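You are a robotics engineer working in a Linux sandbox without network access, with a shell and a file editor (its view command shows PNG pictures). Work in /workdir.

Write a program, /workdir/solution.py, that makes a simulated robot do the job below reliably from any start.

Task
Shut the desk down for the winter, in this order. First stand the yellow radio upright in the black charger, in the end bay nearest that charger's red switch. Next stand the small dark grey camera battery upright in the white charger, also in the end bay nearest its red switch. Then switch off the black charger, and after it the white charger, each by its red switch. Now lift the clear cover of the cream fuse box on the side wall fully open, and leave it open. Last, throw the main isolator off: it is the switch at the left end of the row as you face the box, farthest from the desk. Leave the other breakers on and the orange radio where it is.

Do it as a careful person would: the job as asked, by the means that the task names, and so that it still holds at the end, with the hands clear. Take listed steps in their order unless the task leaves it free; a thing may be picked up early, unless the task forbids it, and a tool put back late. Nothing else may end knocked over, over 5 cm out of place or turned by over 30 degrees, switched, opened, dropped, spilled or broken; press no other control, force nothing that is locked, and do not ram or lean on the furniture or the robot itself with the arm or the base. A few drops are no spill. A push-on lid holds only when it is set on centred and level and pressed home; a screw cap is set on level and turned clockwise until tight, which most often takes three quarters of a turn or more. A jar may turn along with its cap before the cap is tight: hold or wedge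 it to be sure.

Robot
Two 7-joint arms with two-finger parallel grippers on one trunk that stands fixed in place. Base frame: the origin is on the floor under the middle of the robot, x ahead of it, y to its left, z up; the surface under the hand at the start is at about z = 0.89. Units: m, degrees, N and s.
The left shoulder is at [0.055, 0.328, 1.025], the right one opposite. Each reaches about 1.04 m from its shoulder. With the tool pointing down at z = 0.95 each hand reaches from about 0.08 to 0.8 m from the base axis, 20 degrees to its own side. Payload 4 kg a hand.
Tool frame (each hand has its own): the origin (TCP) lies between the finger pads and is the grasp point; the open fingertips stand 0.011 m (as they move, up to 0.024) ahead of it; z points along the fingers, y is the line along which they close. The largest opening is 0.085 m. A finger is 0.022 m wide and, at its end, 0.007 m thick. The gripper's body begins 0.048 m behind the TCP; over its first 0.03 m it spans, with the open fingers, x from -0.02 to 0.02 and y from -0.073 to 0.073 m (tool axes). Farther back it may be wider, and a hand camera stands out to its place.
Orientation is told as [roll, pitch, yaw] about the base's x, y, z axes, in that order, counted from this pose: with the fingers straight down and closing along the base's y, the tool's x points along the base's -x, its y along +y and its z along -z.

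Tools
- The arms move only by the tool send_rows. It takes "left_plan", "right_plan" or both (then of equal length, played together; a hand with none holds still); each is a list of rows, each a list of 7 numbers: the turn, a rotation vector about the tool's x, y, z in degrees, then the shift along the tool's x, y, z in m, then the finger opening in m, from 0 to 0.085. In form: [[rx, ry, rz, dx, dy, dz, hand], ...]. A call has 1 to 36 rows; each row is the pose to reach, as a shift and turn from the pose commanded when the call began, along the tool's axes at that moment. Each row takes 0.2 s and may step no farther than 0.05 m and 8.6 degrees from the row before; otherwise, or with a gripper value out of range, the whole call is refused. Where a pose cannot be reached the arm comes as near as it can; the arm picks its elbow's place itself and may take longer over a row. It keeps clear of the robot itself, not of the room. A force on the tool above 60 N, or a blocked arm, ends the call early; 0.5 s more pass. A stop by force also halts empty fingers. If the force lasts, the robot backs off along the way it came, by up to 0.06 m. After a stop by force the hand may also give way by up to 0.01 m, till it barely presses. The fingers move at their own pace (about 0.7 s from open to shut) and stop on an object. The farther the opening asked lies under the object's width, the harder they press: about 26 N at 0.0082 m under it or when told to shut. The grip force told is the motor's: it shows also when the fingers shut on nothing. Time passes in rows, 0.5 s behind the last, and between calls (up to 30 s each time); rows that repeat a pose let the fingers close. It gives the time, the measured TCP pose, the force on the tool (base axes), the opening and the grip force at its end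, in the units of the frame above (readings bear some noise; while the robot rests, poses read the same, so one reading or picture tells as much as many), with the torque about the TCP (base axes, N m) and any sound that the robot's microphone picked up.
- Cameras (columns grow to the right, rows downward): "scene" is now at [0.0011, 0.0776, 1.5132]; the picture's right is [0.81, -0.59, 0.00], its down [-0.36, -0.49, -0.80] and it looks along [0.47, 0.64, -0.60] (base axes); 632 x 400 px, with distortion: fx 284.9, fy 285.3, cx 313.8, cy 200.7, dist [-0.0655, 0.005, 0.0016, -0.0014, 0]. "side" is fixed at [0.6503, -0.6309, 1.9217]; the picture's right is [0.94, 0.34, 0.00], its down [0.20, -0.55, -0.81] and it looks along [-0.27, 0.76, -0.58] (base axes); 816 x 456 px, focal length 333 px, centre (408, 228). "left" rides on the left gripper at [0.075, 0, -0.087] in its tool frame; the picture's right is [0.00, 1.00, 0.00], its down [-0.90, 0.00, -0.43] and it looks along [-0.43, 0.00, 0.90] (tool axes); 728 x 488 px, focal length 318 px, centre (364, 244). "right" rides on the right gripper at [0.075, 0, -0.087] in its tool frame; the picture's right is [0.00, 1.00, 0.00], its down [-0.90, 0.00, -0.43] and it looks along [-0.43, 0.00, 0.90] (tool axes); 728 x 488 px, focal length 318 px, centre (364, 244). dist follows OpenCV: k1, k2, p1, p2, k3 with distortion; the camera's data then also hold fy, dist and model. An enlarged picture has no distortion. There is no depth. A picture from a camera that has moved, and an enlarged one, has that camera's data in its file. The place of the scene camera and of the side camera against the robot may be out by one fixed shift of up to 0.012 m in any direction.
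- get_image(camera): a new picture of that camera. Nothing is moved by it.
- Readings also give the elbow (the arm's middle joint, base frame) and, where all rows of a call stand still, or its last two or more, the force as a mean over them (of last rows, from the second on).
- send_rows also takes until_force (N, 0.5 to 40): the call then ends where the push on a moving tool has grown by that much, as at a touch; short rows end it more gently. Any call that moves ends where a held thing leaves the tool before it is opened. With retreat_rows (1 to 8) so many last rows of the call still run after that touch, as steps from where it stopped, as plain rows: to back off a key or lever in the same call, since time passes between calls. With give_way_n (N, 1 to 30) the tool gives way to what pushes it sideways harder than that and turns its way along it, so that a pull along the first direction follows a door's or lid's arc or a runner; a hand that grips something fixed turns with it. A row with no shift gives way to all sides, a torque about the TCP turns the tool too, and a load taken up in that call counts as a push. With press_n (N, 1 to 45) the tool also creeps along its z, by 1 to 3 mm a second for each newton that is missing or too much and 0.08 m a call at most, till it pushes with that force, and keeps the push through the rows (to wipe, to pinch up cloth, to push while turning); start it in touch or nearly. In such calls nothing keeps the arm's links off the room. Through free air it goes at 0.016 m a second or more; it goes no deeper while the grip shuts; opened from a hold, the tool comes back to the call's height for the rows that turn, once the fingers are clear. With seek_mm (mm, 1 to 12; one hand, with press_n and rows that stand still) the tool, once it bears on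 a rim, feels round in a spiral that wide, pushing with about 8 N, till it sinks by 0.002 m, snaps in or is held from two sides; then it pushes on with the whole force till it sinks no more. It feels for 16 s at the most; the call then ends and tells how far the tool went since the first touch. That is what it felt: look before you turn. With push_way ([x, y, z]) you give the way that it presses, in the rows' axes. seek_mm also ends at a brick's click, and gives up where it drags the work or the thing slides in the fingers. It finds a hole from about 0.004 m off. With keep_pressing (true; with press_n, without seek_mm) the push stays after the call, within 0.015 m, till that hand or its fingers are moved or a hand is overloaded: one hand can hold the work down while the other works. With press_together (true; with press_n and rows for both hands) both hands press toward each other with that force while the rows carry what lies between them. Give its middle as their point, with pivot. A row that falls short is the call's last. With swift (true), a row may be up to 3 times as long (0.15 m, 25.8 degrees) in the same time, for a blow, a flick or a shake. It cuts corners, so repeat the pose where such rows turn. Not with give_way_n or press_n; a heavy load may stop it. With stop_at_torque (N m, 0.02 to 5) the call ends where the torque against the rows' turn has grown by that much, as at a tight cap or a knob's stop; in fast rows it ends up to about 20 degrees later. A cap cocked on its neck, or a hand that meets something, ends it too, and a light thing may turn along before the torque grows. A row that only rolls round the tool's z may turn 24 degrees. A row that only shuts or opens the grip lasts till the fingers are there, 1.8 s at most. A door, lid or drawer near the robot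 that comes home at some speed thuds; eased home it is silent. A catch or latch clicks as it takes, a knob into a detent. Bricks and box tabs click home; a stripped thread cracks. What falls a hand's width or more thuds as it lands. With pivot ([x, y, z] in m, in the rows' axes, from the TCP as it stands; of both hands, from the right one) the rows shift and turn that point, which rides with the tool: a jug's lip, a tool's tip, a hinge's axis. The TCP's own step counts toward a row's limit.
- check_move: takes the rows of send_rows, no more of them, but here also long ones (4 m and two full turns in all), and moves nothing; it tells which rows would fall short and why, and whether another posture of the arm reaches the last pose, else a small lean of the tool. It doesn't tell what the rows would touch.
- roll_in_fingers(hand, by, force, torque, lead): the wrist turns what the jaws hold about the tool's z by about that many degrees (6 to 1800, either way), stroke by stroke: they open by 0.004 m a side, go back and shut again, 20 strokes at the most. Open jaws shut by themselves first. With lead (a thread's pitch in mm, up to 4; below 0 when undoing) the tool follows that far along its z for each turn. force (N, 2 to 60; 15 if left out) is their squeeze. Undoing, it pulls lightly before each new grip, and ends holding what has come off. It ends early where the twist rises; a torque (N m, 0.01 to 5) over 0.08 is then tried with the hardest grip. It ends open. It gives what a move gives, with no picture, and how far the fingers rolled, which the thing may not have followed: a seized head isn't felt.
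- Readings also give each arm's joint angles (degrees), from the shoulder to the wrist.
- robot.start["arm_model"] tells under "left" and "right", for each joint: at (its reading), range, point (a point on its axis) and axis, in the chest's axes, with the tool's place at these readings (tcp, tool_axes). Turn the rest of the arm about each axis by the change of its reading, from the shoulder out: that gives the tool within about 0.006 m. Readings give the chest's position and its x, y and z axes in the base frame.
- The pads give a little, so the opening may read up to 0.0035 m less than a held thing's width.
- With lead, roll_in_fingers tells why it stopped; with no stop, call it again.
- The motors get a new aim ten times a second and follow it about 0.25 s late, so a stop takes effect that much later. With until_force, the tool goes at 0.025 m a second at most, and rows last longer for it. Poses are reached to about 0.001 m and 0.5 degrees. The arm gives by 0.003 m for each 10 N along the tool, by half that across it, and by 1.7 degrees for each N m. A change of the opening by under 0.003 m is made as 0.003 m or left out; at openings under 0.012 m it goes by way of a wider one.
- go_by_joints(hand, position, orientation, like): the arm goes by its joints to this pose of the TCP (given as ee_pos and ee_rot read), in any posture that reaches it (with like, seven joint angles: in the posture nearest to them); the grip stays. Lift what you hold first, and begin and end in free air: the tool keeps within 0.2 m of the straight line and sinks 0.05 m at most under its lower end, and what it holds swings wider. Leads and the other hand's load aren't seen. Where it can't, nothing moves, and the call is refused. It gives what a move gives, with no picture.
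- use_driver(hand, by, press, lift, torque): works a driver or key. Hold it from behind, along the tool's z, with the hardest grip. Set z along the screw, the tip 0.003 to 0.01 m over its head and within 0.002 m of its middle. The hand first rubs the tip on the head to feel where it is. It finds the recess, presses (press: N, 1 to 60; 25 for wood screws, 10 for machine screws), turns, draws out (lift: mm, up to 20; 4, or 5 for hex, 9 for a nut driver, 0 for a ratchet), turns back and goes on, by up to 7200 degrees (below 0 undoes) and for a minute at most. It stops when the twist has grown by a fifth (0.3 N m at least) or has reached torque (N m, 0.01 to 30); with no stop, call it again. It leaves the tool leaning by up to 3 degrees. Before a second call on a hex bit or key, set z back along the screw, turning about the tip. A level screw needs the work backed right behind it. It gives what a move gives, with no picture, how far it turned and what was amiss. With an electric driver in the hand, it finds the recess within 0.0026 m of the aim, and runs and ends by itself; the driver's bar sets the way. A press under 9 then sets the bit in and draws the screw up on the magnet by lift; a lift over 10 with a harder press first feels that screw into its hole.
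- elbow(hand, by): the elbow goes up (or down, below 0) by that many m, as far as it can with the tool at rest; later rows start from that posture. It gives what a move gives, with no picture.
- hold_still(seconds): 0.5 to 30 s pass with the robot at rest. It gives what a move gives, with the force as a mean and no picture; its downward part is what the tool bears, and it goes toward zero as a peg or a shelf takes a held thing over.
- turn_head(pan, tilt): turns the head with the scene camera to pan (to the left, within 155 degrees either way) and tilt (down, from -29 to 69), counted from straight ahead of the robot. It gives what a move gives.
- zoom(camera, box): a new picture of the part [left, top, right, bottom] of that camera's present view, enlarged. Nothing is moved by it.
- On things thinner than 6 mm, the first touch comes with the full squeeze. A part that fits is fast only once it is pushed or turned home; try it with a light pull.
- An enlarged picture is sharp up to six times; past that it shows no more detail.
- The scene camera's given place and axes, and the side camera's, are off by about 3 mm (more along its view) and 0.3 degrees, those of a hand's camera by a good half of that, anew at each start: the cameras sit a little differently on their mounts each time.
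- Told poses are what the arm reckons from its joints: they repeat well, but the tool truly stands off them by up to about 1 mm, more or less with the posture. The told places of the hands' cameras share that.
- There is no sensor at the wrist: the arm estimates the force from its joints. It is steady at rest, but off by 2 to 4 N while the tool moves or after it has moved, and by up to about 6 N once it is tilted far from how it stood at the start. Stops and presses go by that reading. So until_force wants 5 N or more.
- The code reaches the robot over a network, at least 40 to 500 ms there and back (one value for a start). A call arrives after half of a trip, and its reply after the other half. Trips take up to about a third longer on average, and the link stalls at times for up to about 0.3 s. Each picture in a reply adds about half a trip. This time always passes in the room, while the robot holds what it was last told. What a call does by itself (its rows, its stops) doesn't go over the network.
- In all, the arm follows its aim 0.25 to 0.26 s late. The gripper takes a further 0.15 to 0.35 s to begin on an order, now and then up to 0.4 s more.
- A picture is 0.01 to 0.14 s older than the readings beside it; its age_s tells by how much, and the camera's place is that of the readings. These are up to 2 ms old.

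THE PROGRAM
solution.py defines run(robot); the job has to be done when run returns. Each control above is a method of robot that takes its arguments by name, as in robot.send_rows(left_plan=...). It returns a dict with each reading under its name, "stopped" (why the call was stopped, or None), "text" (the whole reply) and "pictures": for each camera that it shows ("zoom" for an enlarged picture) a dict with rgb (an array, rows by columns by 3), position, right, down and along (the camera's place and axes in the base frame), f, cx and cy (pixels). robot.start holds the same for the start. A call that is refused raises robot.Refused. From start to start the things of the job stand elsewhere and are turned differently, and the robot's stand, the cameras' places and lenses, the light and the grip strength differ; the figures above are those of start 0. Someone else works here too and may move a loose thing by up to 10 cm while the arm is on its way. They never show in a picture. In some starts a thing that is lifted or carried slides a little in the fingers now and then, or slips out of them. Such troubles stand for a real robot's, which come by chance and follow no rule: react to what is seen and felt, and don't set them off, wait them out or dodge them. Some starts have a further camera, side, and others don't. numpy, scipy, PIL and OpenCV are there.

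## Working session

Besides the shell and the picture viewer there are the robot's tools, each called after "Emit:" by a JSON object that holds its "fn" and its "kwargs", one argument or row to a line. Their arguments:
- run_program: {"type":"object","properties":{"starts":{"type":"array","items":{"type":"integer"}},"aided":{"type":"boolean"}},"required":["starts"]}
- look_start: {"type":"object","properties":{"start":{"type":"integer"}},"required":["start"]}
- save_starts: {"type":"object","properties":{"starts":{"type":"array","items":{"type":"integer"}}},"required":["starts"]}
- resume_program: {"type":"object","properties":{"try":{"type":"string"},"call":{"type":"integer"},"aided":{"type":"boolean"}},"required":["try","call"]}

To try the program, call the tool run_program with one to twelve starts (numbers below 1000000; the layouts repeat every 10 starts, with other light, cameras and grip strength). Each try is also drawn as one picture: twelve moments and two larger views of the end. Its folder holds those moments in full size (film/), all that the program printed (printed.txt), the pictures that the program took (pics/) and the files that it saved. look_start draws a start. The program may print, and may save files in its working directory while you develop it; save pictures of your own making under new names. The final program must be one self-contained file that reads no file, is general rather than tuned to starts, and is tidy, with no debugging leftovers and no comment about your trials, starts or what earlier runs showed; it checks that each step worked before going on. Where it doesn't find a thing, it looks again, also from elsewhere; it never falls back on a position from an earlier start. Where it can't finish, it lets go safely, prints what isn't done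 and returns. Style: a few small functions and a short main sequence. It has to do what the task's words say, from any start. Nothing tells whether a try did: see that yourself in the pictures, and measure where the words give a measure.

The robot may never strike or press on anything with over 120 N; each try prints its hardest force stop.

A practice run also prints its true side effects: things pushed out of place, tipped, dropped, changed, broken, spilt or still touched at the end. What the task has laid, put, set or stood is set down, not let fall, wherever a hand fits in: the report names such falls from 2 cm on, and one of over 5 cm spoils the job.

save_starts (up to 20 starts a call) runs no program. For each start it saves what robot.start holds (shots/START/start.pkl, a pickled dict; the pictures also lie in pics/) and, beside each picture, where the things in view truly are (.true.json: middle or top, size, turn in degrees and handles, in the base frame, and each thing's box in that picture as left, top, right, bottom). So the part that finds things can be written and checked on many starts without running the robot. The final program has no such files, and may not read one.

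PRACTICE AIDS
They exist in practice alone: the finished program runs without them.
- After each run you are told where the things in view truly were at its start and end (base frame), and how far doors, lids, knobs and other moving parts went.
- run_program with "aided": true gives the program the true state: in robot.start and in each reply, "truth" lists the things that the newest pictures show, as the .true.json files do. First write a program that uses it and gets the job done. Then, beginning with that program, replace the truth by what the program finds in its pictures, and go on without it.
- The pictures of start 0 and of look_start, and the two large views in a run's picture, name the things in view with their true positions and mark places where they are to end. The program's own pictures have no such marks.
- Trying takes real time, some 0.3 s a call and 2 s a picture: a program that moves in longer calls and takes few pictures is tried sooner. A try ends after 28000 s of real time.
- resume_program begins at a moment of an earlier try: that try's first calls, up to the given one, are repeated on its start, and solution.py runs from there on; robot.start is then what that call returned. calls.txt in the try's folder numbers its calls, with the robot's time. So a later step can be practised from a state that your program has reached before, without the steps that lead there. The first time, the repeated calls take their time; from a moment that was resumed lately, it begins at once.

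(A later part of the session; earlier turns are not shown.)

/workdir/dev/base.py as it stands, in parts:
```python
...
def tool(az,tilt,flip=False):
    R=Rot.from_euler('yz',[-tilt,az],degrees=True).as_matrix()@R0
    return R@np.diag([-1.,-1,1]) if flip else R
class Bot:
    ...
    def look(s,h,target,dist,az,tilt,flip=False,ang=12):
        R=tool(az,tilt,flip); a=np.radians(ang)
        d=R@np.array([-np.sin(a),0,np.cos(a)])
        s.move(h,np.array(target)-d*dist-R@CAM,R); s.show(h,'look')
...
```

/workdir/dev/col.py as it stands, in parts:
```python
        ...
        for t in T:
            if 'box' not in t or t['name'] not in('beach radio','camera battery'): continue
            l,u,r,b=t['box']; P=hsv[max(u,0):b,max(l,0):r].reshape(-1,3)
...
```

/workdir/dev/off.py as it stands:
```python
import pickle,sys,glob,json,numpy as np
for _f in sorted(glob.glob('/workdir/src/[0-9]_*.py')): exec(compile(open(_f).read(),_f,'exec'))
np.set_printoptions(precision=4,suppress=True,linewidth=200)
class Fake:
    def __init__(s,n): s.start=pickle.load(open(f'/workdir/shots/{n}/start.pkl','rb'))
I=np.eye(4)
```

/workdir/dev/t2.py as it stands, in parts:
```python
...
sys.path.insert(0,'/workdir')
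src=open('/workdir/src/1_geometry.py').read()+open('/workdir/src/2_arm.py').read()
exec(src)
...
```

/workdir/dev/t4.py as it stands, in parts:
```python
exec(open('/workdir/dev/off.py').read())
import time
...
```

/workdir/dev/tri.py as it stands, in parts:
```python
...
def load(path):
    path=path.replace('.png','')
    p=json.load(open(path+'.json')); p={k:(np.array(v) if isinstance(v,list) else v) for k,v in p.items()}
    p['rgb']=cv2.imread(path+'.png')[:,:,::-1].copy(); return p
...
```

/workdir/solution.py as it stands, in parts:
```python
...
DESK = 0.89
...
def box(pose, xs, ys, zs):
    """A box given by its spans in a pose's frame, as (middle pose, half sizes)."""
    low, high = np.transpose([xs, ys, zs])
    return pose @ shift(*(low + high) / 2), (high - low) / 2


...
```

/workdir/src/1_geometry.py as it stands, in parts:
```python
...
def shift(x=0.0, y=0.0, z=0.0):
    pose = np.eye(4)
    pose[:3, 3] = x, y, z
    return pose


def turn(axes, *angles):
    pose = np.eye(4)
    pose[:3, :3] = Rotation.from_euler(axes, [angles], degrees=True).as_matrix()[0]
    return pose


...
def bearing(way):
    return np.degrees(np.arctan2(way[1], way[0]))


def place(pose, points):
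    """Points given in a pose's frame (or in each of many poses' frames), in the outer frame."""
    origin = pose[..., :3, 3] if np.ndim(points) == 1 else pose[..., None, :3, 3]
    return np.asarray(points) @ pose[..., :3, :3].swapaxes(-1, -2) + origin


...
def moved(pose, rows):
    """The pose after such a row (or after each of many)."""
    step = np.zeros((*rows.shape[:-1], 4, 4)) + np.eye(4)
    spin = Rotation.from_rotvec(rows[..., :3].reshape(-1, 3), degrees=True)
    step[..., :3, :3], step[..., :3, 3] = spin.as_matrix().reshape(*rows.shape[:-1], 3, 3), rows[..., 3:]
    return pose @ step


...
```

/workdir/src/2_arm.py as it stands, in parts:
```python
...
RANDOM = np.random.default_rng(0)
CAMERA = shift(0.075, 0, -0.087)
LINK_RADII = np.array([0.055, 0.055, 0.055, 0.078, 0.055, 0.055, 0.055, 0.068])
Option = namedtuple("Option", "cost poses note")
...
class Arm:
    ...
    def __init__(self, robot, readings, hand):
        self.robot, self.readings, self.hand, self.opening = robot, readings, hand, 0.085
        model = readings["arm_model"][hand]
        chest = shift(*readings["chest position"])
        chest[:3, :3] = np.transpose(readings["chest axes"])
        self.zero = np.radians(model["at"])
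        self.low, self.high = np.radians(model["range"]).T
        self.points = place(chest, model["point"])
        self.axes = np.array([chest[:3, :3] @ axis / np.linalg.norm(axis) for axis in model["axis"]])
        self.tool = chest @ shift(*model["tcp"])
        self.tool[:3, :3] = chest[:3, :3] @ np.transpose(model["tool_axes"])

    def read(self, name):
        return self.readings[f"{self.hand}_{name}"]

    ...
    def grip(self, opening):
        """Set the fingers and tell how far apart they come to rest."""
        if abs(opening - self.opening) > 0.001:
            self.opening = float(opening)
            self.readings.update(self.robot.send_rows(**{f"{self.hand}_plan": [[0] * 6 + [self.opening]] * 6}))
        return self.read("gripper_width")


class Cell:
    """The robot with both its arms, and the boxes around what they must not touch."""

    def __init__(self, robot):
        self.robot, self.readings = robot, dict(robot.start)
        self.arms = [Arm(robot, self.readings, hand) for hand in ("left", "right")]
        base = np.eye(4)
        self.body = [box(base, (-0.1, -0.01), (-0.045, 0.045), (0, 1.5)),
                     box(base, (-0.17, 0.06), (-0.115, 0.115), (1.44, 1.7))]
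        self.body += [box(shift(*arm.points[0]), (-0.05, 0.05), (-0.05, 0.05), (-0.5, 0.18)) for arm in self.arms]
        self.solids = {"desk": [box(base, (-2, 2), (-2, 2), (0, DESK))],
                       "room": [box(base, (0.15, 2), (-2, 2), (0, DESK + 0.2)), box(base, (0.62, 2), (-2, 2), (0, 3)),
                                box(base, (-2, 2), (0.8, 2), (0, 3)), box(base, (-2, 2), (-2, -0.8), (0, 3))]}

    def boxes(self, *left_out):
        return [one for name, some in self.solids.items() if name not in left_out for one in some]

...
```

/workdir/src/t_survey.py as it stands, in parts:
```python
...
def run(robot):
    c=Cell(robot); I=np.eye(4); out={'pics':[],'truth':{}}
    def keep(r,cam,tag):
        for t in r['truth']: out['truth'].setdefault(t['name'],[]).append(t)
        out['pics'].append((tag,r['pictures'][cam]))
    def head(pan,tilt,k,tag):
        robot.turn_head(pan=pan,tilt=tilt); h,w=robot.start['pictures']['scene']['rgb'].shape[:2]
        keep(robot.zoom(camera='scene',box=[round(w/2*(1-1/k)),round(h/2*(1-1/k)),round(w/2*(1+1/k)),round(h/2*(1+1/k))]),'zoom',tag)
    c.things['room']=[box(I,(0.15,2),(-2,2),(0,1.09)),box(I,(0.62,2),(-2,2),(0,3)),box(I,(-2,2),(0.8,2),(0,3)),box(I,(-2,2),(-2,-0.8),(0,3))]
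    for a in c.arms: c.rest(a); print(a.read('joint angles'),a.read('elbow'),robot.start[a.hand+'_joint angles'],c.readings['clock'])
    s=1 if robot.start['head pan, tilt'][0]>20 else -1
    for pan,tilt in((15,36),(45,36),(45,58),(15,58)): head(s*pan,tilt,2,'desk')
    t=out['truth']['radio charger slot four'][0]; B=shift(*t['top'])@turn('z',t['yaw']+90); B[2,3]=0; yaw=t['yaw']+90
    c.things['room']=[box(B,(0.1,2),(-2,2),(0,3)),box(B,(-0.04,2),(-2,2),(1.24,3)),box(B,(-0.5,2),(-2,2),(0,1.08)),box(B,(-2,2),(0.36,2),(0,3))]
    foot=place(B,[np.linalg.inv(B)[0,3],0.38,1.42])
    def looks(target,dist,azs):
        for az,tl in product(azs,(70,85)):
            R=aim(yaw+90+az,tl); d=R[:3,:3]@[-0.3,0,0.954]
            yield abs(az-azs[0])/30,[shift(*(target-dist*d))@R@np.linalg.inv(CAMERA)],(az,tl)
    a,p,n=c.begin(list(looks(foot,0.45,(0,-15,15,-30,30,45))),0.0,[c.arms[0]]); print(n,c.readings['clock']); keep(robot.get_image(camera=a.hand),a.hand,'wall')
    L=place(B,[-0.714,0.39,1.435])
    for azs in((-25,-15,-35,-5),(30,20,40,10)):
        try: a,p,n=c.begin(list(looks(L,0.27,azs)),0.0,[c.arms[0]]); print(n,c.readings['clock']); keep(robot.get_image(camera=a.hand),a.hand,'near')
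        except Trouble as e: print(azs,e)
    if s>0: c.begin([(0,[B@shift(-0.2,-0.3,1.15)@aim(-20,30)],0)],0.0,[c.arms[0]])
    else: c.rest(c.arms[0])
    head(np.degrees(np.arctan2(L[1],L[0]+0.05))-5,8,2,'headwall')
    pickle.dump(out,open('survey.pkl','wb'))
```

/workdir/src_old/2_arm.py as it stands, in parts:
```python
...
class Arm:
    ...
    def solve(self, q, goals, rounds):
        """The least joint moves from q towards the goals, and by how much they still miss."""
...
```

```bash
cd /workdir; python - <<'E'
s=open('src/2_arm.py').read()
s=s.replace("CAMERA = shift(0.075, 0, -0.087)\n","")
s=s.replace('''        self.tool[:3, :3] = chest[:3, :3] @ np.transpose(model["tool_axes"])
''','''        self.tool[:3, :3] = chest[:3, :3] @ np.transpose(model["tool_axes"])
        self.lens = View(readings["pictures"][hand])
        self.eye = np.linalg.inv(self.pose) @ self.lens.pose
''')
s=s.replace('''        return self.read("gripper_width")

''','''        return self.read("gripper_width")

    def view(self, point=None, size=None):
        """The hand camera's picture: all of it, or a part of about that size around a point."""
        if point is None:
            return self.lens.zoom(self.robot, self.hand)
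        seen = place(np.linalg.inv(self.pose @ self.eye), point)
        middle = self.lens.pixels(place(self.lens.pose, seen))
        return self.lens.zoom(self.robot, self.hand, middle, size * self.lens.focus / seen[2] / self.lens.size[1])

    def gaze(self, point, distance, attitude):
        """The tool pose with that attitude from which the camera has the point in sight, clear of the fingers."""
        return shift(*point) @ attitude @ shift(0.3 * distance, 0, -0.95 * distance) @ shift(*-self.eye[:3, 3])

''')
s=s.replace('''        base = np.eye(4)
        self.body''','''        self.lens = View(self.readings["pictures"]["scene"])
        base = np.eye(4)
        self.body''')
s=s.replace('''    def boxes(self, *left_out):''','''    def view(self, pan, tilt):
        """The enlarged middle of what the head sees in that direction."""
        self.readings.update(self.robot.turn_head(pan=float(pan), tilt=float(tilt)))
        return self.lens.zoom(self.robot, "scene", share=0.5)

    def boxes(self, *left_out):''')
open('src/3_arm.py','w').write(s)
E
rm src/2_arm.py
cat > src/2_view.py <<'E'
# ---------------------------------------------------------------- pictures

Blob = namedtuple("Blob", "pixels middle whole")


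class View:
    """One picture: its colours, and where its pixels look."""

    def __init__(self, picture):
        self.rgb = picture["rgb"].astype(np.float32) / 255
        self.hue, self.saturation, self.value = cv2.split(
            cv2.cvtColor(cv2.GaussianBlur(self.rgb, (0, 0), 0.7), cv2.COLOR_RGB2HSV))
        self.pose = shift(*picture["position"])
        self.pose[:3, :3] = np.transpose([picture[axis] for axis in ("right", "down", "along")])
        self.origin, self.size = self.pose[:3, 3], np.array(self.rgb.shape[1::-1])
        self.focus, self.centre = picture["f"], np.array([picture["cx"], picture["cy"]]) - 0.5

    def zoom(self, robot, camera, middle=None, share=1.0):
        """A new picture of this camera: the part around a pixel that spans a share of its view."""
        half = self.size * np.clip(share, 0.17, 1) / 2
        middle = np.clip(self.size / 2 if middle is None else middle, half, self.size - half)
        reply = robot.zoom(camera=camera, box=np.r_[middle - half, middle + half].round().astype(int).tolist())
        LOG.append((camera, reply))  #D
        return View(reply["pictures"]["zoom"])

    def pixels(self, points):
        seen = place(np.linalg.inv(self.pose), points)
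        return self.centre + self.focus * seen[..., :2] / np.maximum(seen[..., 2:], 1e-3)

    def rays(self, pixels):
        rays = np.insert((pixels - self.centre) / self.focus, 2, 1, axis=-1) @ self.pose[:3, :3].T
        return rays / np.linalg.norm(rays, axis=-1, keepdims=True)

    def meet(self, pixels, point, normal=(0, 0, 1)):
        """Where the pixels' rays meet the plane through a point."""
        rays = self.rays(pixels)
        return self.origin + rays * (np.dot(point - self.origin, normal) / (rays @ normal))[..., None]

    def at(self, image, points):
        """An image's values where the points show; zero outside it."""
        u, v = self.pixels(np.reshape(points, (1, -1, 3))).astype(np.float32).transpose(2, 0, 1)
        return cv2.remap(image.astype(np.float32), u, v, cv2.INTER_LINEAR)[0]

    def blobs(self, mask, least):
        """The mask's patches of at least so many pixels, gaps closed, the largest first."""
        mask = cv2.morphologyEx(mask.astype(np.uint8), cv2.MORPH_CLOSE, np.ones((3, 3)))
        _, labels, stats, middles = cv2.connectedComponentsWithStats(mask)
        found = []
        for k in 1 + np.argsort(-stats[1:, 4])[:60]:
            if stats[k, 4] >= least:
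                pixels = np.argwhere(labels == k)[:, ::-1]
                found.append(Blob(pixels, middles[k], pixels.min() > 0 and (pixels < self.size - 1).all()))
        return found

    def tangents(self, blob):
        """Outward normals of planes through the camera that touch a blob all round."""
        angles = np.linspace(0, 2 * np.pi, 48, endpoint=False)
        ways = np.c_[np.cos(angles), np.sin(angles)]
        reach = ((blob.pixels - self.centre) @ ways.T).max(0) + 0.4
        normals = np.c_[ways, -reach / self.focus] @ self.pose[:3, :3].T
        return normals / np.linalg.norm(normals, axis=1, keepdims=True)

    def hued(self, low, high, saturation):
        return ((self.hue - low) % 360 < high - low) & (self.saturation > saturation) & (self.value > 0.1)

    def yellow(self):
        return self.hued(32, 65, 0.72)

    def orange(self):
        return self.hued(13, 30, 0.74)

    def wood(self):
        return self.hued(15, 38, 0.25) & (self.saturation < 0.72)

    def dark_grey(self):
        wood = self.wood()
        value, saturation = (np.median(part[wood]) if wood.any() else 0.45 for part in (self.value, self.saturation))
        return (self.value < 0.6 * value) & (self.value * self.saturation < 0.3 * value * saturation)

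    def lamps(self):
        red, green, blue = cv2.split(self.rgb)
        return (green > 0.55) & (green - red > 0.07) & (green - blue > 0.05)


def settle(pose, frame, spreads, errors):
    """The pose moved, within about the spreads along a frame's axes, to where its errors are least."""
    rest = np.linalg.inv(frame) @ pose
    free = np.diag(spreads)[np.nonzero(spreads)]
    fit = least_squares(lambda x: np.r_[errors(moved(frame, x @ free) @ rest), x], np.zeros(len(free)),
                        loss="soft_l1", max_nfev=25)
    return moved(frame, fit.x @ free) @ rest


def crossing(origins, rays):
    """The point nearest to the rays, and by how much the worst one misses it."""
    across = np.eye(3) - np.einsum("ni,nj->nij", rays, rays)
    point = np.linalg.solve(across.sum(0), np.einsum("nij,nj->i", across, origins))
    return point, np.linalg.norm(np.cross(point - origins, rays), axis=1).max()


E
cat > src/4_things.py <<'E'
# ---------------------------------------------------------------- the things

@dataclass(eq=False)
class Thing:
    """A loose box with rounded edges. Its frame is at the middle of its foot: x across its thickness, z up."""
    name: str
    colour: callable
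    size: tuple         # thickness, width and height of the body
    rounding: float
    cap: tuple          # the same for what stands on top of it: the aerial, or the tab
    cap_colour: callable
    holds: tuple = ()   # tilts of the fingers, how far their tips go past its axis, and how far below its top
    pose: np.ndarray = None

    def corners(self, inset=0.0):
        x, y, z = self.size
        return np.array(list(product((inset - x / 2, x / 2 - inset), (inset - y / 2, y / 2 - inset), (inset, z - inset))))

    def middle(self, pose=None):
        return place(self.pose if pose is None else pose, [0, 0, self.size[2] / 2])

    def solids(self, spare=0.004):
        (x, y, z), (cap_x, cap_y, cap_z) = self.size, self.cap
        return [box(self.pose, (-a / 2 - spare, a / 2 + spare), (-b / 2 - spare, b / 2 + spare), (0, c + spare))
                for a, b, c in ((x, y, z), (cap_x, cap_y, z + cap_z))]

    def fit(self, view, normals, pose, frame, spreads):
        """The pose near the given one in which the body touches the planes, and by how much it misses them."""
        corners = self.corners(self.rounding)

        def misses(trial):
            return ((place(trial, corners) - view.origin) @ normals.T).max(0) + self.rounding

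        pose = settle(pose, frame, spreads, lambda trial: misses(trial) / 0.001)
        return pose, np.abs(misses(pose)).mean()

    def capped(self, view, pose):
        """How much of the cap's colour shows where the cap is in that pose."""
        spots = [[(0, y, self.size[2] + z) for z in self.cap[2] * np.linspace(0.3, 0.8, 6)]
                 for y in self.cap[1] * np.linspace(-0.4, 0.4, 5)]
        return view.at(self.cap_colour(view), place(pose, spots)).reshape(5, 6).mean(1).max()

    def resting(self, view, blob):
        """The poses on the desk, standing or lying, that fit a blob: (mismatch, pose)."""
        x, y, z = self.size
        for attitude, level in ((np.eye(4), z / 2), (turn("y", 90), x / 2), (turn("x", 90), y / 2)):
            frame = shift(*view.meet(blob.middle, [0, 0, DESK + level]))
            for azimuth in (0, 60, 120):
                guess = frame @ turn("z", azimuth) @ attitude @ shift(z=-z / 2)
                pose, miss = self.fit(view, view.tangents(blob), guess, frame, [0, 0, 60, 0.05, 0.05, 0.001])
                if level != z / 2:
                    flipped = pose @ shift(z=z) @ np.linalg.inv(attitude) @ turn("z", 180) @ attitude
                    pose = max(pose, flipped, key=lambda trial: self.capped(view, trial))
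                yield miss * (1 if level == z / 2 else 1.3), pose

    def find(self, view):
        """Look for it on the desk."""
        fits, wood = [], view.wood()
        x, y, z = self.size
        for blob in view.blobs(self.colour(view), 60):
            scale = np.linalg.norm(view.meet(blob.middle, [0, 0, DESK + x]) - view.origin) / view.focus
            area = cv2.contourArea(cv2.convexHull(blob.pixels)) * scale ** 2
            ring = view.meet(blob.middle, [0, 0, DESK]) + [(z * np.cos(a), z * np.sin(a), 0) for a in range(19)]
            if blob.whole and 0.7 * x * y < area < 3 * y * z and view.at(wood, ring).mean() > 0.3:
                fits += self.resting(view, blob)
        miss, pose = min(fits, key=lambda fit: fit[0], default=(1, None))
        if fits: print(f"   {self.name}: miss {miss * 1000:.2f}", tell(pose), [round(m * 1000, 1) for m, _ in fits][:18])  #D
        if miss < 0.03 * y:
            self.pose = pose
        return miss < 0.03 * y

    def refit(self, view, pose, frame, spreads, end):
        """Its pose, measured near the given one by the sides and one end (1 top, -1 foot); None if it is not there."""
        outline = cv2.convexHull(view.pixels(place(pose, self.corners(-0.006))).astype(np.int32))
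        mask = cv2.fillConvexPoly(np.zeros(view.value.shape, np.uint8), outline, 1) & self.colour(view)
        for blob in view.blobs(mask, 500)[:1]:
            normals = view.tangents(blob)
            pose, miss = self.fit(view, normals[end * normals @ pose[:3, 2] > 0], pose, frame, spreads)
            print(f"   refit {self.name}: miss {miss * 1000:.2f}")  #D
            return pose if miss < 0.0006 else None


@dataclass(eq=False)
class Charger:
    """Its frame is on the floor of the end bay by the switch: x to the back, y along the row of bays."""
    name: str
    pitch: float
    rim: float          # the height of the bays' collars
    depth: float        # their outer size from front to back
    pivot: tuple        # of the switch
    pose: np.ndarray = None
    FLOOR = DESK + 0.025

    def lamps(self):
        return np.array([(-0.0315, k * self.pitch, -0.0025) for k in range(4)])

    def solids(self):
        """The body, the collars and the switch."""
        ys, (x, y, _) = (self.pivot[1] - 0.032, 3 * self.pitch - self.pivot[1] + 0.032), self.pivot
        return [box(self.pose, (-0.086, 0.046), ys, (-0.025, -0.003)),
                box(self.pose, (-self.depth / 2, self.depth / 2), (-0.42 * self.pitch, 3.42 * self.pitch), (0, self.rim)),
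                box(self.pose, (x - 0.016, x + 0.016), (y - 0.008, y + 0.008), (0, 0.021))]

    def lean(self, view, pose):
        """How far behind its pivot the middle of the red switch stands; None if it is not in sight."""
        middle = place(pose, self.pivot) + [0, 0, 0.013]
        for blob in view.blobs(view.hued(-15, 11, 0.55), 12):
            offset = (view.meet(blob.middle, middle) - middle) @ pose[:3, :3]
            if np.linalg.norm(offset) < 0.015:
                return offset[0]

    def find(self, view):
        """Look for a row of lamps at this charger's pitch with the red switch by its first."""
        level = [0, 0, self.FLOOR + self.lamps()[0, 2]]
        mask = cv2.dilate(view.lamps().astype(np.uint8), np.ones((5, 5)))
        spots = np.array([view.meet(blob.middle, level) for blob in view.blobs(mask, 1)])
        for a, b, k in product(spots, spots, range(3)):
            if abs(np.linalg.norm(b - a) / self.pitch - 1) < 0.13:
                pose = shift(*a) @ turn("z", bearing(b - a) - 90) @ shift(*-self.lamps()[k])
                pose = self.measure(view, pose, 3)
                if pose is not None and self.lean(view, pose) is not None:
                    self.pose = pose
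                    return True
        return False

    def measure(self, view, pose, least):
        """Its pose, measured near the given one by the lamps that show whole; None if too few do."""
        spots = view.meet(np.argwhere(view.lamps())[:, ::-1], place(pose, self.lamps()[0]))
        spots, lamps, pixels = place(np.linalg.inv(pose), spots), [], []
        for lamp in self.lamps():
            near = spots[np.linalg.norm(spots - lamp, axis=1) < 0.5 * self.pitch]
            if len(near) and 0.016 < np.ptp(near[:, 1]) < 0.028 and np.ptp(near[:, 0]) < 0.016:
                middle = [near[:, 0].mean(), (near[:, 1].min() + near[:, 1].max()) / 2, lamp[2]]
                lamps.append(lamp)
                pixels.append(view.pixels(place(pose, middle)))
        if len(lamps) >= least:
            def errors(trial):
                return (view.pixels(place(trial, lamps)) - pixels).ravel() / 0.4

            pose = settle(pose, pose, [0, 0, 10, 0.05, 0.05, 0.002], errors)
            print(f"   {self.name}: {len(lamps)} lamps, err {np.abs(errors(pose)).max():.1f}", tell(pose))  #D
            return pose if np.abs(errors(pose)).max() < 6 else None


def loose_things():
    radio = dict(size=(0.034, 0.056, 0.115), rounding=0.006, cap=(0.012, 0.042, 0.069), cap_colour=View.dark_grey)
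    return (Thing("yellow radio", View.yellow, holds=((45, 52, 60, 70), (0.006,), 0.036), **radio),
            Thing("orange radio", View.orange, **radio),
            Thing("battery", View.dark_grey, (0.013, 0.034, 0.038), 0.002, (0.002, 0.012, 0.004),
                  lambda view: view.hued(8, 30, 0.66), holds=((25, 35, 45, 58), (0.004, -0.001), 0.01)))


def chargers():
    return (Charger("black charger", 0.085, 0.020, 0.049, (-0.064, -0.023, -0.003)),
            Charger("white charger", 0.062, 0.017, 0.028, (-0.064, -0.011, -0.003)))


E
cat > src/debug.py <<'E'
LOG = []
def tell(pose):
    return f"[{pose[0,3]:.4f} {pose[1,3]:.4f} {pose[2,3]:.4f}] yaw {bearing(pose[:3,1]):.1f} tilt {np.degrees(np.arccos(pose[2,2].clip(-1,1))):.1f}"
E
sed -i "s#glob.glob('/workdir/src/\[0-9\]_\*.py'))#glob.glob('/workdir/src/[0-9]_*.py'))+['/workdir/src/debug.py']#" dev/off.py
cat >> dev/off.py <<'E'
def pic(path):
    path=path.replace('.png',''); p=json.load(open(path+'.json')); p['rgb']=cv2.imread(path+'.png')[:,:,::-1].copy(); return View(p)
def truth(n):
    T={}
    for f in glob.glob(f'/workdir/shots/{n%10}/pics/*.true.json')+glob.glob(f'/workdir/shots/{n%10+10}/pics/*.true.json'):
        for t in json.load(open(f))['things']:
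            L=T.setdefault(t['name'],[])
            if not any(np.allclose(t.get('centre',t.get('top')),u.get('centre',u.get('top')),atol=.01) for u in L): L.append(t)
    return T
E
cat > dev/t5.py <<'E'
exec(open('/workdir/dev/off.py').read())
import time,io,contextlib
for n in range(30,40):
    T=truth(n); things=loose_things()+chargers(); print('==',n)
    for f in sorted(glob.glob(f'/workdir/runs/011_start{n}/pics/*_zoom.png'))[:4]:
        v=pic(f); line=''
        for th,name in zip(things,('beach radio','beach radio','camera battery','radio charger slot four','camera battery charger slot four')):
            buf=io.StringIO()
            with contextlib.redirect_stdout(buf): ok=th.find(v)
            if ok:
                t=min(T[name],key=lambda t:np.linalg.norm(np.array(t.get('centre',t.get('top')))[:2]-th.pose[:2,3])); d=(th.pose[:2,3]-np.array(t.get('centre',t.get('top')))[:2])*1000
                line+=f" | {th.name[:3]} {d[0]:.0f},{d[1]:.0f} y{(bearing(th.pose[:3,1])-t['yaw']+90)%180-90:.0f}{' LIE' if th.pose[2,2]<.5 else ''}"
                if 'miss' in buf.getvalue(): line+=' m'+buf.getvalue().split()[len(th.name.split())+1]
            elif 'miss' in buf.getvalue(): line+=f" | ({th.name[:3]} m{buf.getvalue().split()[len(th.name.split())+1]})"
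        print(line)
E
time python dev/t5.py
```

```text
== 30
 | yel 15,15 y-2 m0.72 | ora 21,25 y-5 m0.70 | (bat m6.17) | bla 5,9 y-0 | whi 4,9 y-0
 | yel 12,13 y-1 m0.65 | ora 15,19 y-5 m0.71 | (bat m13.04) | bla 1,7 y-0
 | yel 14,13 y-2 m0.61 | bat 8,10 y1 m0.95
 | yel 14,13 y-2 m0.70 | ora 16,18 y-5 m0.59 | bat 10,12 y-3 m0.98 | whi 2,6 y-0
== 31
 | yel 37,-4 y1 m0.62 | ora 190,-108 y52 m0.68 | bat 16,-3 y1 m0.60 | bla 16,-2 y-0 | whi 17,-4 y-0
 | bat 14,-6 y3 m0.61 | whi 16,-7 y1
 | (bat m3.71)
 | (bat m3.14)
== 32
 | yel 15,17 y-0 m0.63 | (bat m1.60) | whi -8,-0 y0
 | yel 19,16 y-1 m0.72 | ora 31,201 y-18 m0.78 | (bat m2.43) | bla -7,-2 y-0
 | (bat m1.87)
 | (bat m2.85)
== 33
 | yel 21,-14 y-2 m0.73 | ora 7,-7 y-2 m0.61 | (bat m1.87) | bla 6,-4 y-0 | whi 9,-6 y0
 | yel 17,-13 y-3 m0.91 | ora 7,-7 y-2 m0.71 | (bat m2.01)
 | (bat m1.69)
 | (bat m1.83)
== 34
 | (bat m2.25) | bla -8,-2 y0 | whi -7,-1 y0
 | ora 6,10 y-3 m0.50 | (bat m2.03) | bla -5,-0 y0
 | yel 6,4 y-1 m0.54 | (bat m1.73)
 | yel 5,6 y-1 m0.49 | (bat m6.26)
== 35
 | yel 29,24 y1 m0.74 | ora 118,213 y-78 m0.71 | bat 3,2 y1 m0.85 | bla -1,-1 y-0 | whi -0,2 y-1
 | yel 33,25 y2 m0.80 | ora 124,216 y-80 m1.00 | (bat m1.13) | bla -4,-3 y-1 | whi -1,2 y0
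 | bat 0,-0 y1 m0.93
 | yel 29,23 y1 m0.72 | (bat m1.06)
== 36
 | yel 19,-17 y-2 m0.57 | ora 12,-8 y-3 m1.07 | bat 2,-5 y1 m0.69 | bla 3,-3 y0
 | yel 19,-16 y-2 m0.57 | ora 13,-8 y-3 m1.06 | bat 0,-5 y0 m0.69 | whi 2,-6 y0
 | yel 20,-15 y-3 m0.55 | bat 1,-5 y1 m0.54
 | yel 21,-16 y-1 m0.56 | bat 3,-5 y1 m0.72
== 37
 | yel 17,-12 y-1 m0.61 | ora 23,-9 y0 m0.82 | (bat m1.68) | bla -10,4 y-0
 | yel 21,-7 y-1 m0.61 | ora 9,0 y-4 m1.16 | (bat m1.82)
 | yel 22,-8 y-0 m0.72 | (bat m1.33)
 | yel 19,-12 y-1 m0.70 | (bat m1.52)
== 38
 | (bat m2.09) | bla -0,2 y1
 | yel 7,9 y0 m0.66 | ora 85,266 y-80 m0.85 | bat -5,-1 y-2 m0.60 | bla -9,-3 y-0 | whi -10,-2 y-0
 | yel 9,8 y-2 m0.62 | bat -5,-2 y-1 m0.44 | whi -10,-4 y-1
 | yel 12,10 y1 m0.69 | bat 1,-1 y-1 m0.54 | whi -4,-2 y-1
== 39
 | yel 13,-7 y-0 m0.75 | (ora m1.86) | (bat m2.16) | bla 1,-2 y-0
 | yel 14,-9 y0 m0.72 | (bat m1.14) | whi 2,-7 y1
 | (bat m3.24)
 | (bat m3.38)
real	0m22.834s
user	0m22.741s
sys	0m0.256s
```

```bash
cd /workdir; cat >> dev/off.py <<'E'
def overlay(v,th,pose,mask=None,k=4,r=40,out=300):
    c=v.pixels(th.middle(pose)); im=(v.rgb[:,:,::-1]*255).astype(np.uint8).copy(); k=out/(2*r)
    M=np.array([[k,0,out/2-k*c[0]],[0,k,out/2-k*c[1]]]); a=cv2.warpAffine(np.clip(im*1.5,0,255).astype(np.uint8),M,(out,out),flags=cv2.INTER_LINEAR)
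    if mask is not None:
        m=cv2.warpAffine(mask.astype(np.uint8)*255,M,(out,out),flags=cv2.INTER_LINEAR)>127
        cv2.drawContours(a,cv2.findContours(m.astype(np.uint8),cv2.RETR_LIST,cv2.CHAIN_APPROX_NONE)[0],-1,(0,255,0),1)
    S=np.random.default_rng(0).normal(size=(200,3)); S/=np.linalg.norm(S,axis=1,keepdims=True)
    P=v.pixels(place(pose,(th.corners(th.rounding)[:,None]+S*th.rounding).reshape(-1,3)))@M[:,:2].T+M[:,2]
    cv2.polylines(a,[cv2.convexHull((P*8).astype(np.int32))],True,(255,0,255),1,cv2.LINE_AA,3); return a
def sheet(ims,cols,name='/workdir/v/a.png'):
    ims=list(ims)+[np.zeros_like(ims[0])]*(-len(ims)%cols); cv2.imwrite(name,np.vstack([np.hstack(ims[i:i+cols]) for i in range(0,len(ims),cols)]))
def true_pose(t): return shift(t['centre'][0],t['centre'][1],t['foot_top_z'][0])@turn('z',t['yaw']-90)
E
cat > dev/t6.py <<'E'
exec(open('/workdir/dev/off.py').read())
ims=[]; R,O,B=loose_things()
for n,k in((30,2),(33,0),(35,0),(37,2),(39,1)):
    T=truth(n); v=pic(sorted(glob.glob(f'/workdir/runs/011_start{n}/pics/*_zoom.png'))[k])
    R.find(v); ims.append(overlay(v,R,R.pose,R.colour(v),r=70))
for n,k in((30,2),(33,0),(35,0),(37,2),(39,1)):
    T=truth(n); v=pic(sorted(glob.glob(f'/workdir/runs/011_start{n}/pics/*_zoom.png'))[k])
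    ims.append(overlay(v,B,true_pose(T['camera battery'][0]),B.colour(v),r=35))
for n,cam in((0,'left'),(10,'left'),(6,'right'),(17,'right'),(8,'left')):
    T=truth(n); v=pic(f'/workdir/shots/{n}/pics/000_{cam}')
    ims.append(overlay(v,B,true_pose(T['camera battery'][0]),B.colour(v),r=40))
sheet(ims,5)
E
python dev/t6.py >/dev/null
```

```text
(no output)
```

View /workdir/v/a.png

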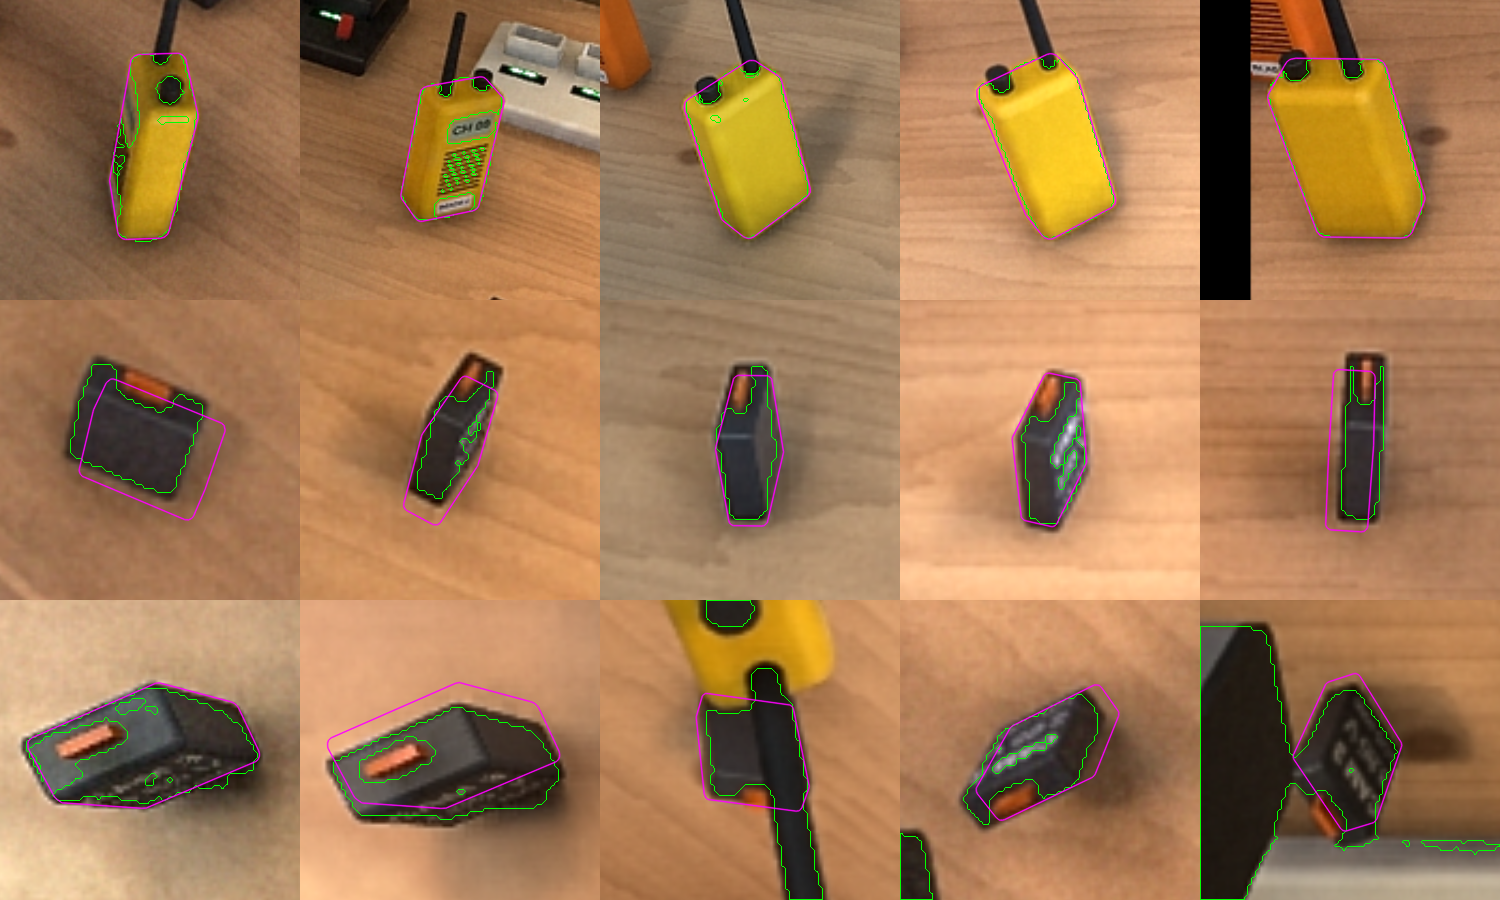

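```bash
cd /workdir; python - <<'E'
s=open('src/2_view.py').read()
a=s.index('    def dark_grey'); b=s.index('    def lamps')
s=s[:a]+'''    def dark_grey(self):
        """Much darker and less coloured than the wood nearby."""
        wood, chroma = self.wood().astype(np.float32), self.value * self.saturation
        weight, value, colour = (cv2.blur(wood * part, (91, 91)) + 0.02 * (wood * part).mean()
                                 for part in (1, self.value, chroma))
        return (self.value * weight < 0.66 * value) & (chroma * weight < 0.5 * colour)

'''+s[b:]
s=s.replace(".max(0) + 0.4",".max(0) + 0.9")
open('src/2_view.py','w').write(s)
s=open('src/4_things.py').read()
s=s.replace("[0, 0, 60, 0.05, 0.05, 0.001]","[0, 0, 60, 0.05, 0.05, 0]")
open('src/4_things.py','w').write(s)
E
python dev/t6.py >/dev/null; python dev/t5.py | sed 's/| bla[^|]*//; s/| whi[^|]*//; s/| ora[^|]*//' | paste -s -d' ' | sed 's/==/\n==/g'
```

```text
== 30  | yel 3,6 y-2 m1.27 | (bat m5.19)   | yel -1,6 y-2 m1.16 | (bat m18.97)   | yel -0,4 y-2 m1.27 | bat 2,7 y2 m0.51  | yel 2,4 y-2 m1.11 | bat 4,7 y-1 m0.58  
== 31  | yel 13,-1 y1 m1.48 | (bat m1.09)   | bat 13,-6 y-4 m0.92   | (bat m3.37)  | (bat m2.94) 
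== 32  | (yel m1.78) | bat -7,-0 y0 m0.92   | (yel m1.88) | (ora m1.73) | (bat m6.38)   | (bat m1.86)  | (bat m3.49) 
== 33  | yel 6,-4 y-2 m1.00 | bat 6,-5 y-4 m0.73   | yel 3,-4 y-3 m1.05 | bat 5,-6 y-3 m0.64  | bat 4,-5 y-2 m0.77  | bat 6,-5 y-3 m0.77 
== 34  | (bat m5.29)   | (bat m4.87)   | yel -8,-2 y-2 m1.23 | (bat m1.80)  | yel -8,-2 y-2 m1.14 
== 35  | (yel m2.37) | (ora m1.81) | bat 2,1 y-4 m1.02   | (yel m2.64) | (ora m2.32) | bat -1,0 y-5 m0.93   | (bat m1.03)  | (yel m2.31) | bat 1,-1 y-5 m1.02 
== 36  | (yel m1.75) | (bat m1.32)   | (yel m1.70) | (bat m1.17)   | yel -1,-4 y-5 m1.68 | (bat m1.44)  | (yel m1.79) | (bat m1.41) 
== 37  | (yel m2.12) | (ora m1.76) | bat -8,0 y-3 m0.65   | (yel m2.10) | bat -6,2 y-1 m0.71  | (yel m1.89) | bat -3,1 y-3 m0.77  | (yel m2.02) | bat -6,-1 y-2 m0.74 
== 38  | (bat m2.76)   | yel -7,-2 y2 m1.35 | (bat m2.38)   | yel -6,-4 y0 m1.40 | (bat m1.63)   | yel -1,-2 y4 m1.34 | (bat m2.21)  
== 39  | yel -1,-2 y-1 m1.07 | (ora m1.86) | (bat m6.46)   | yel -1,-5 y-2 m1.07 | (bat m1.05)   | (bat m3.06)  | (bat m3.14)
```

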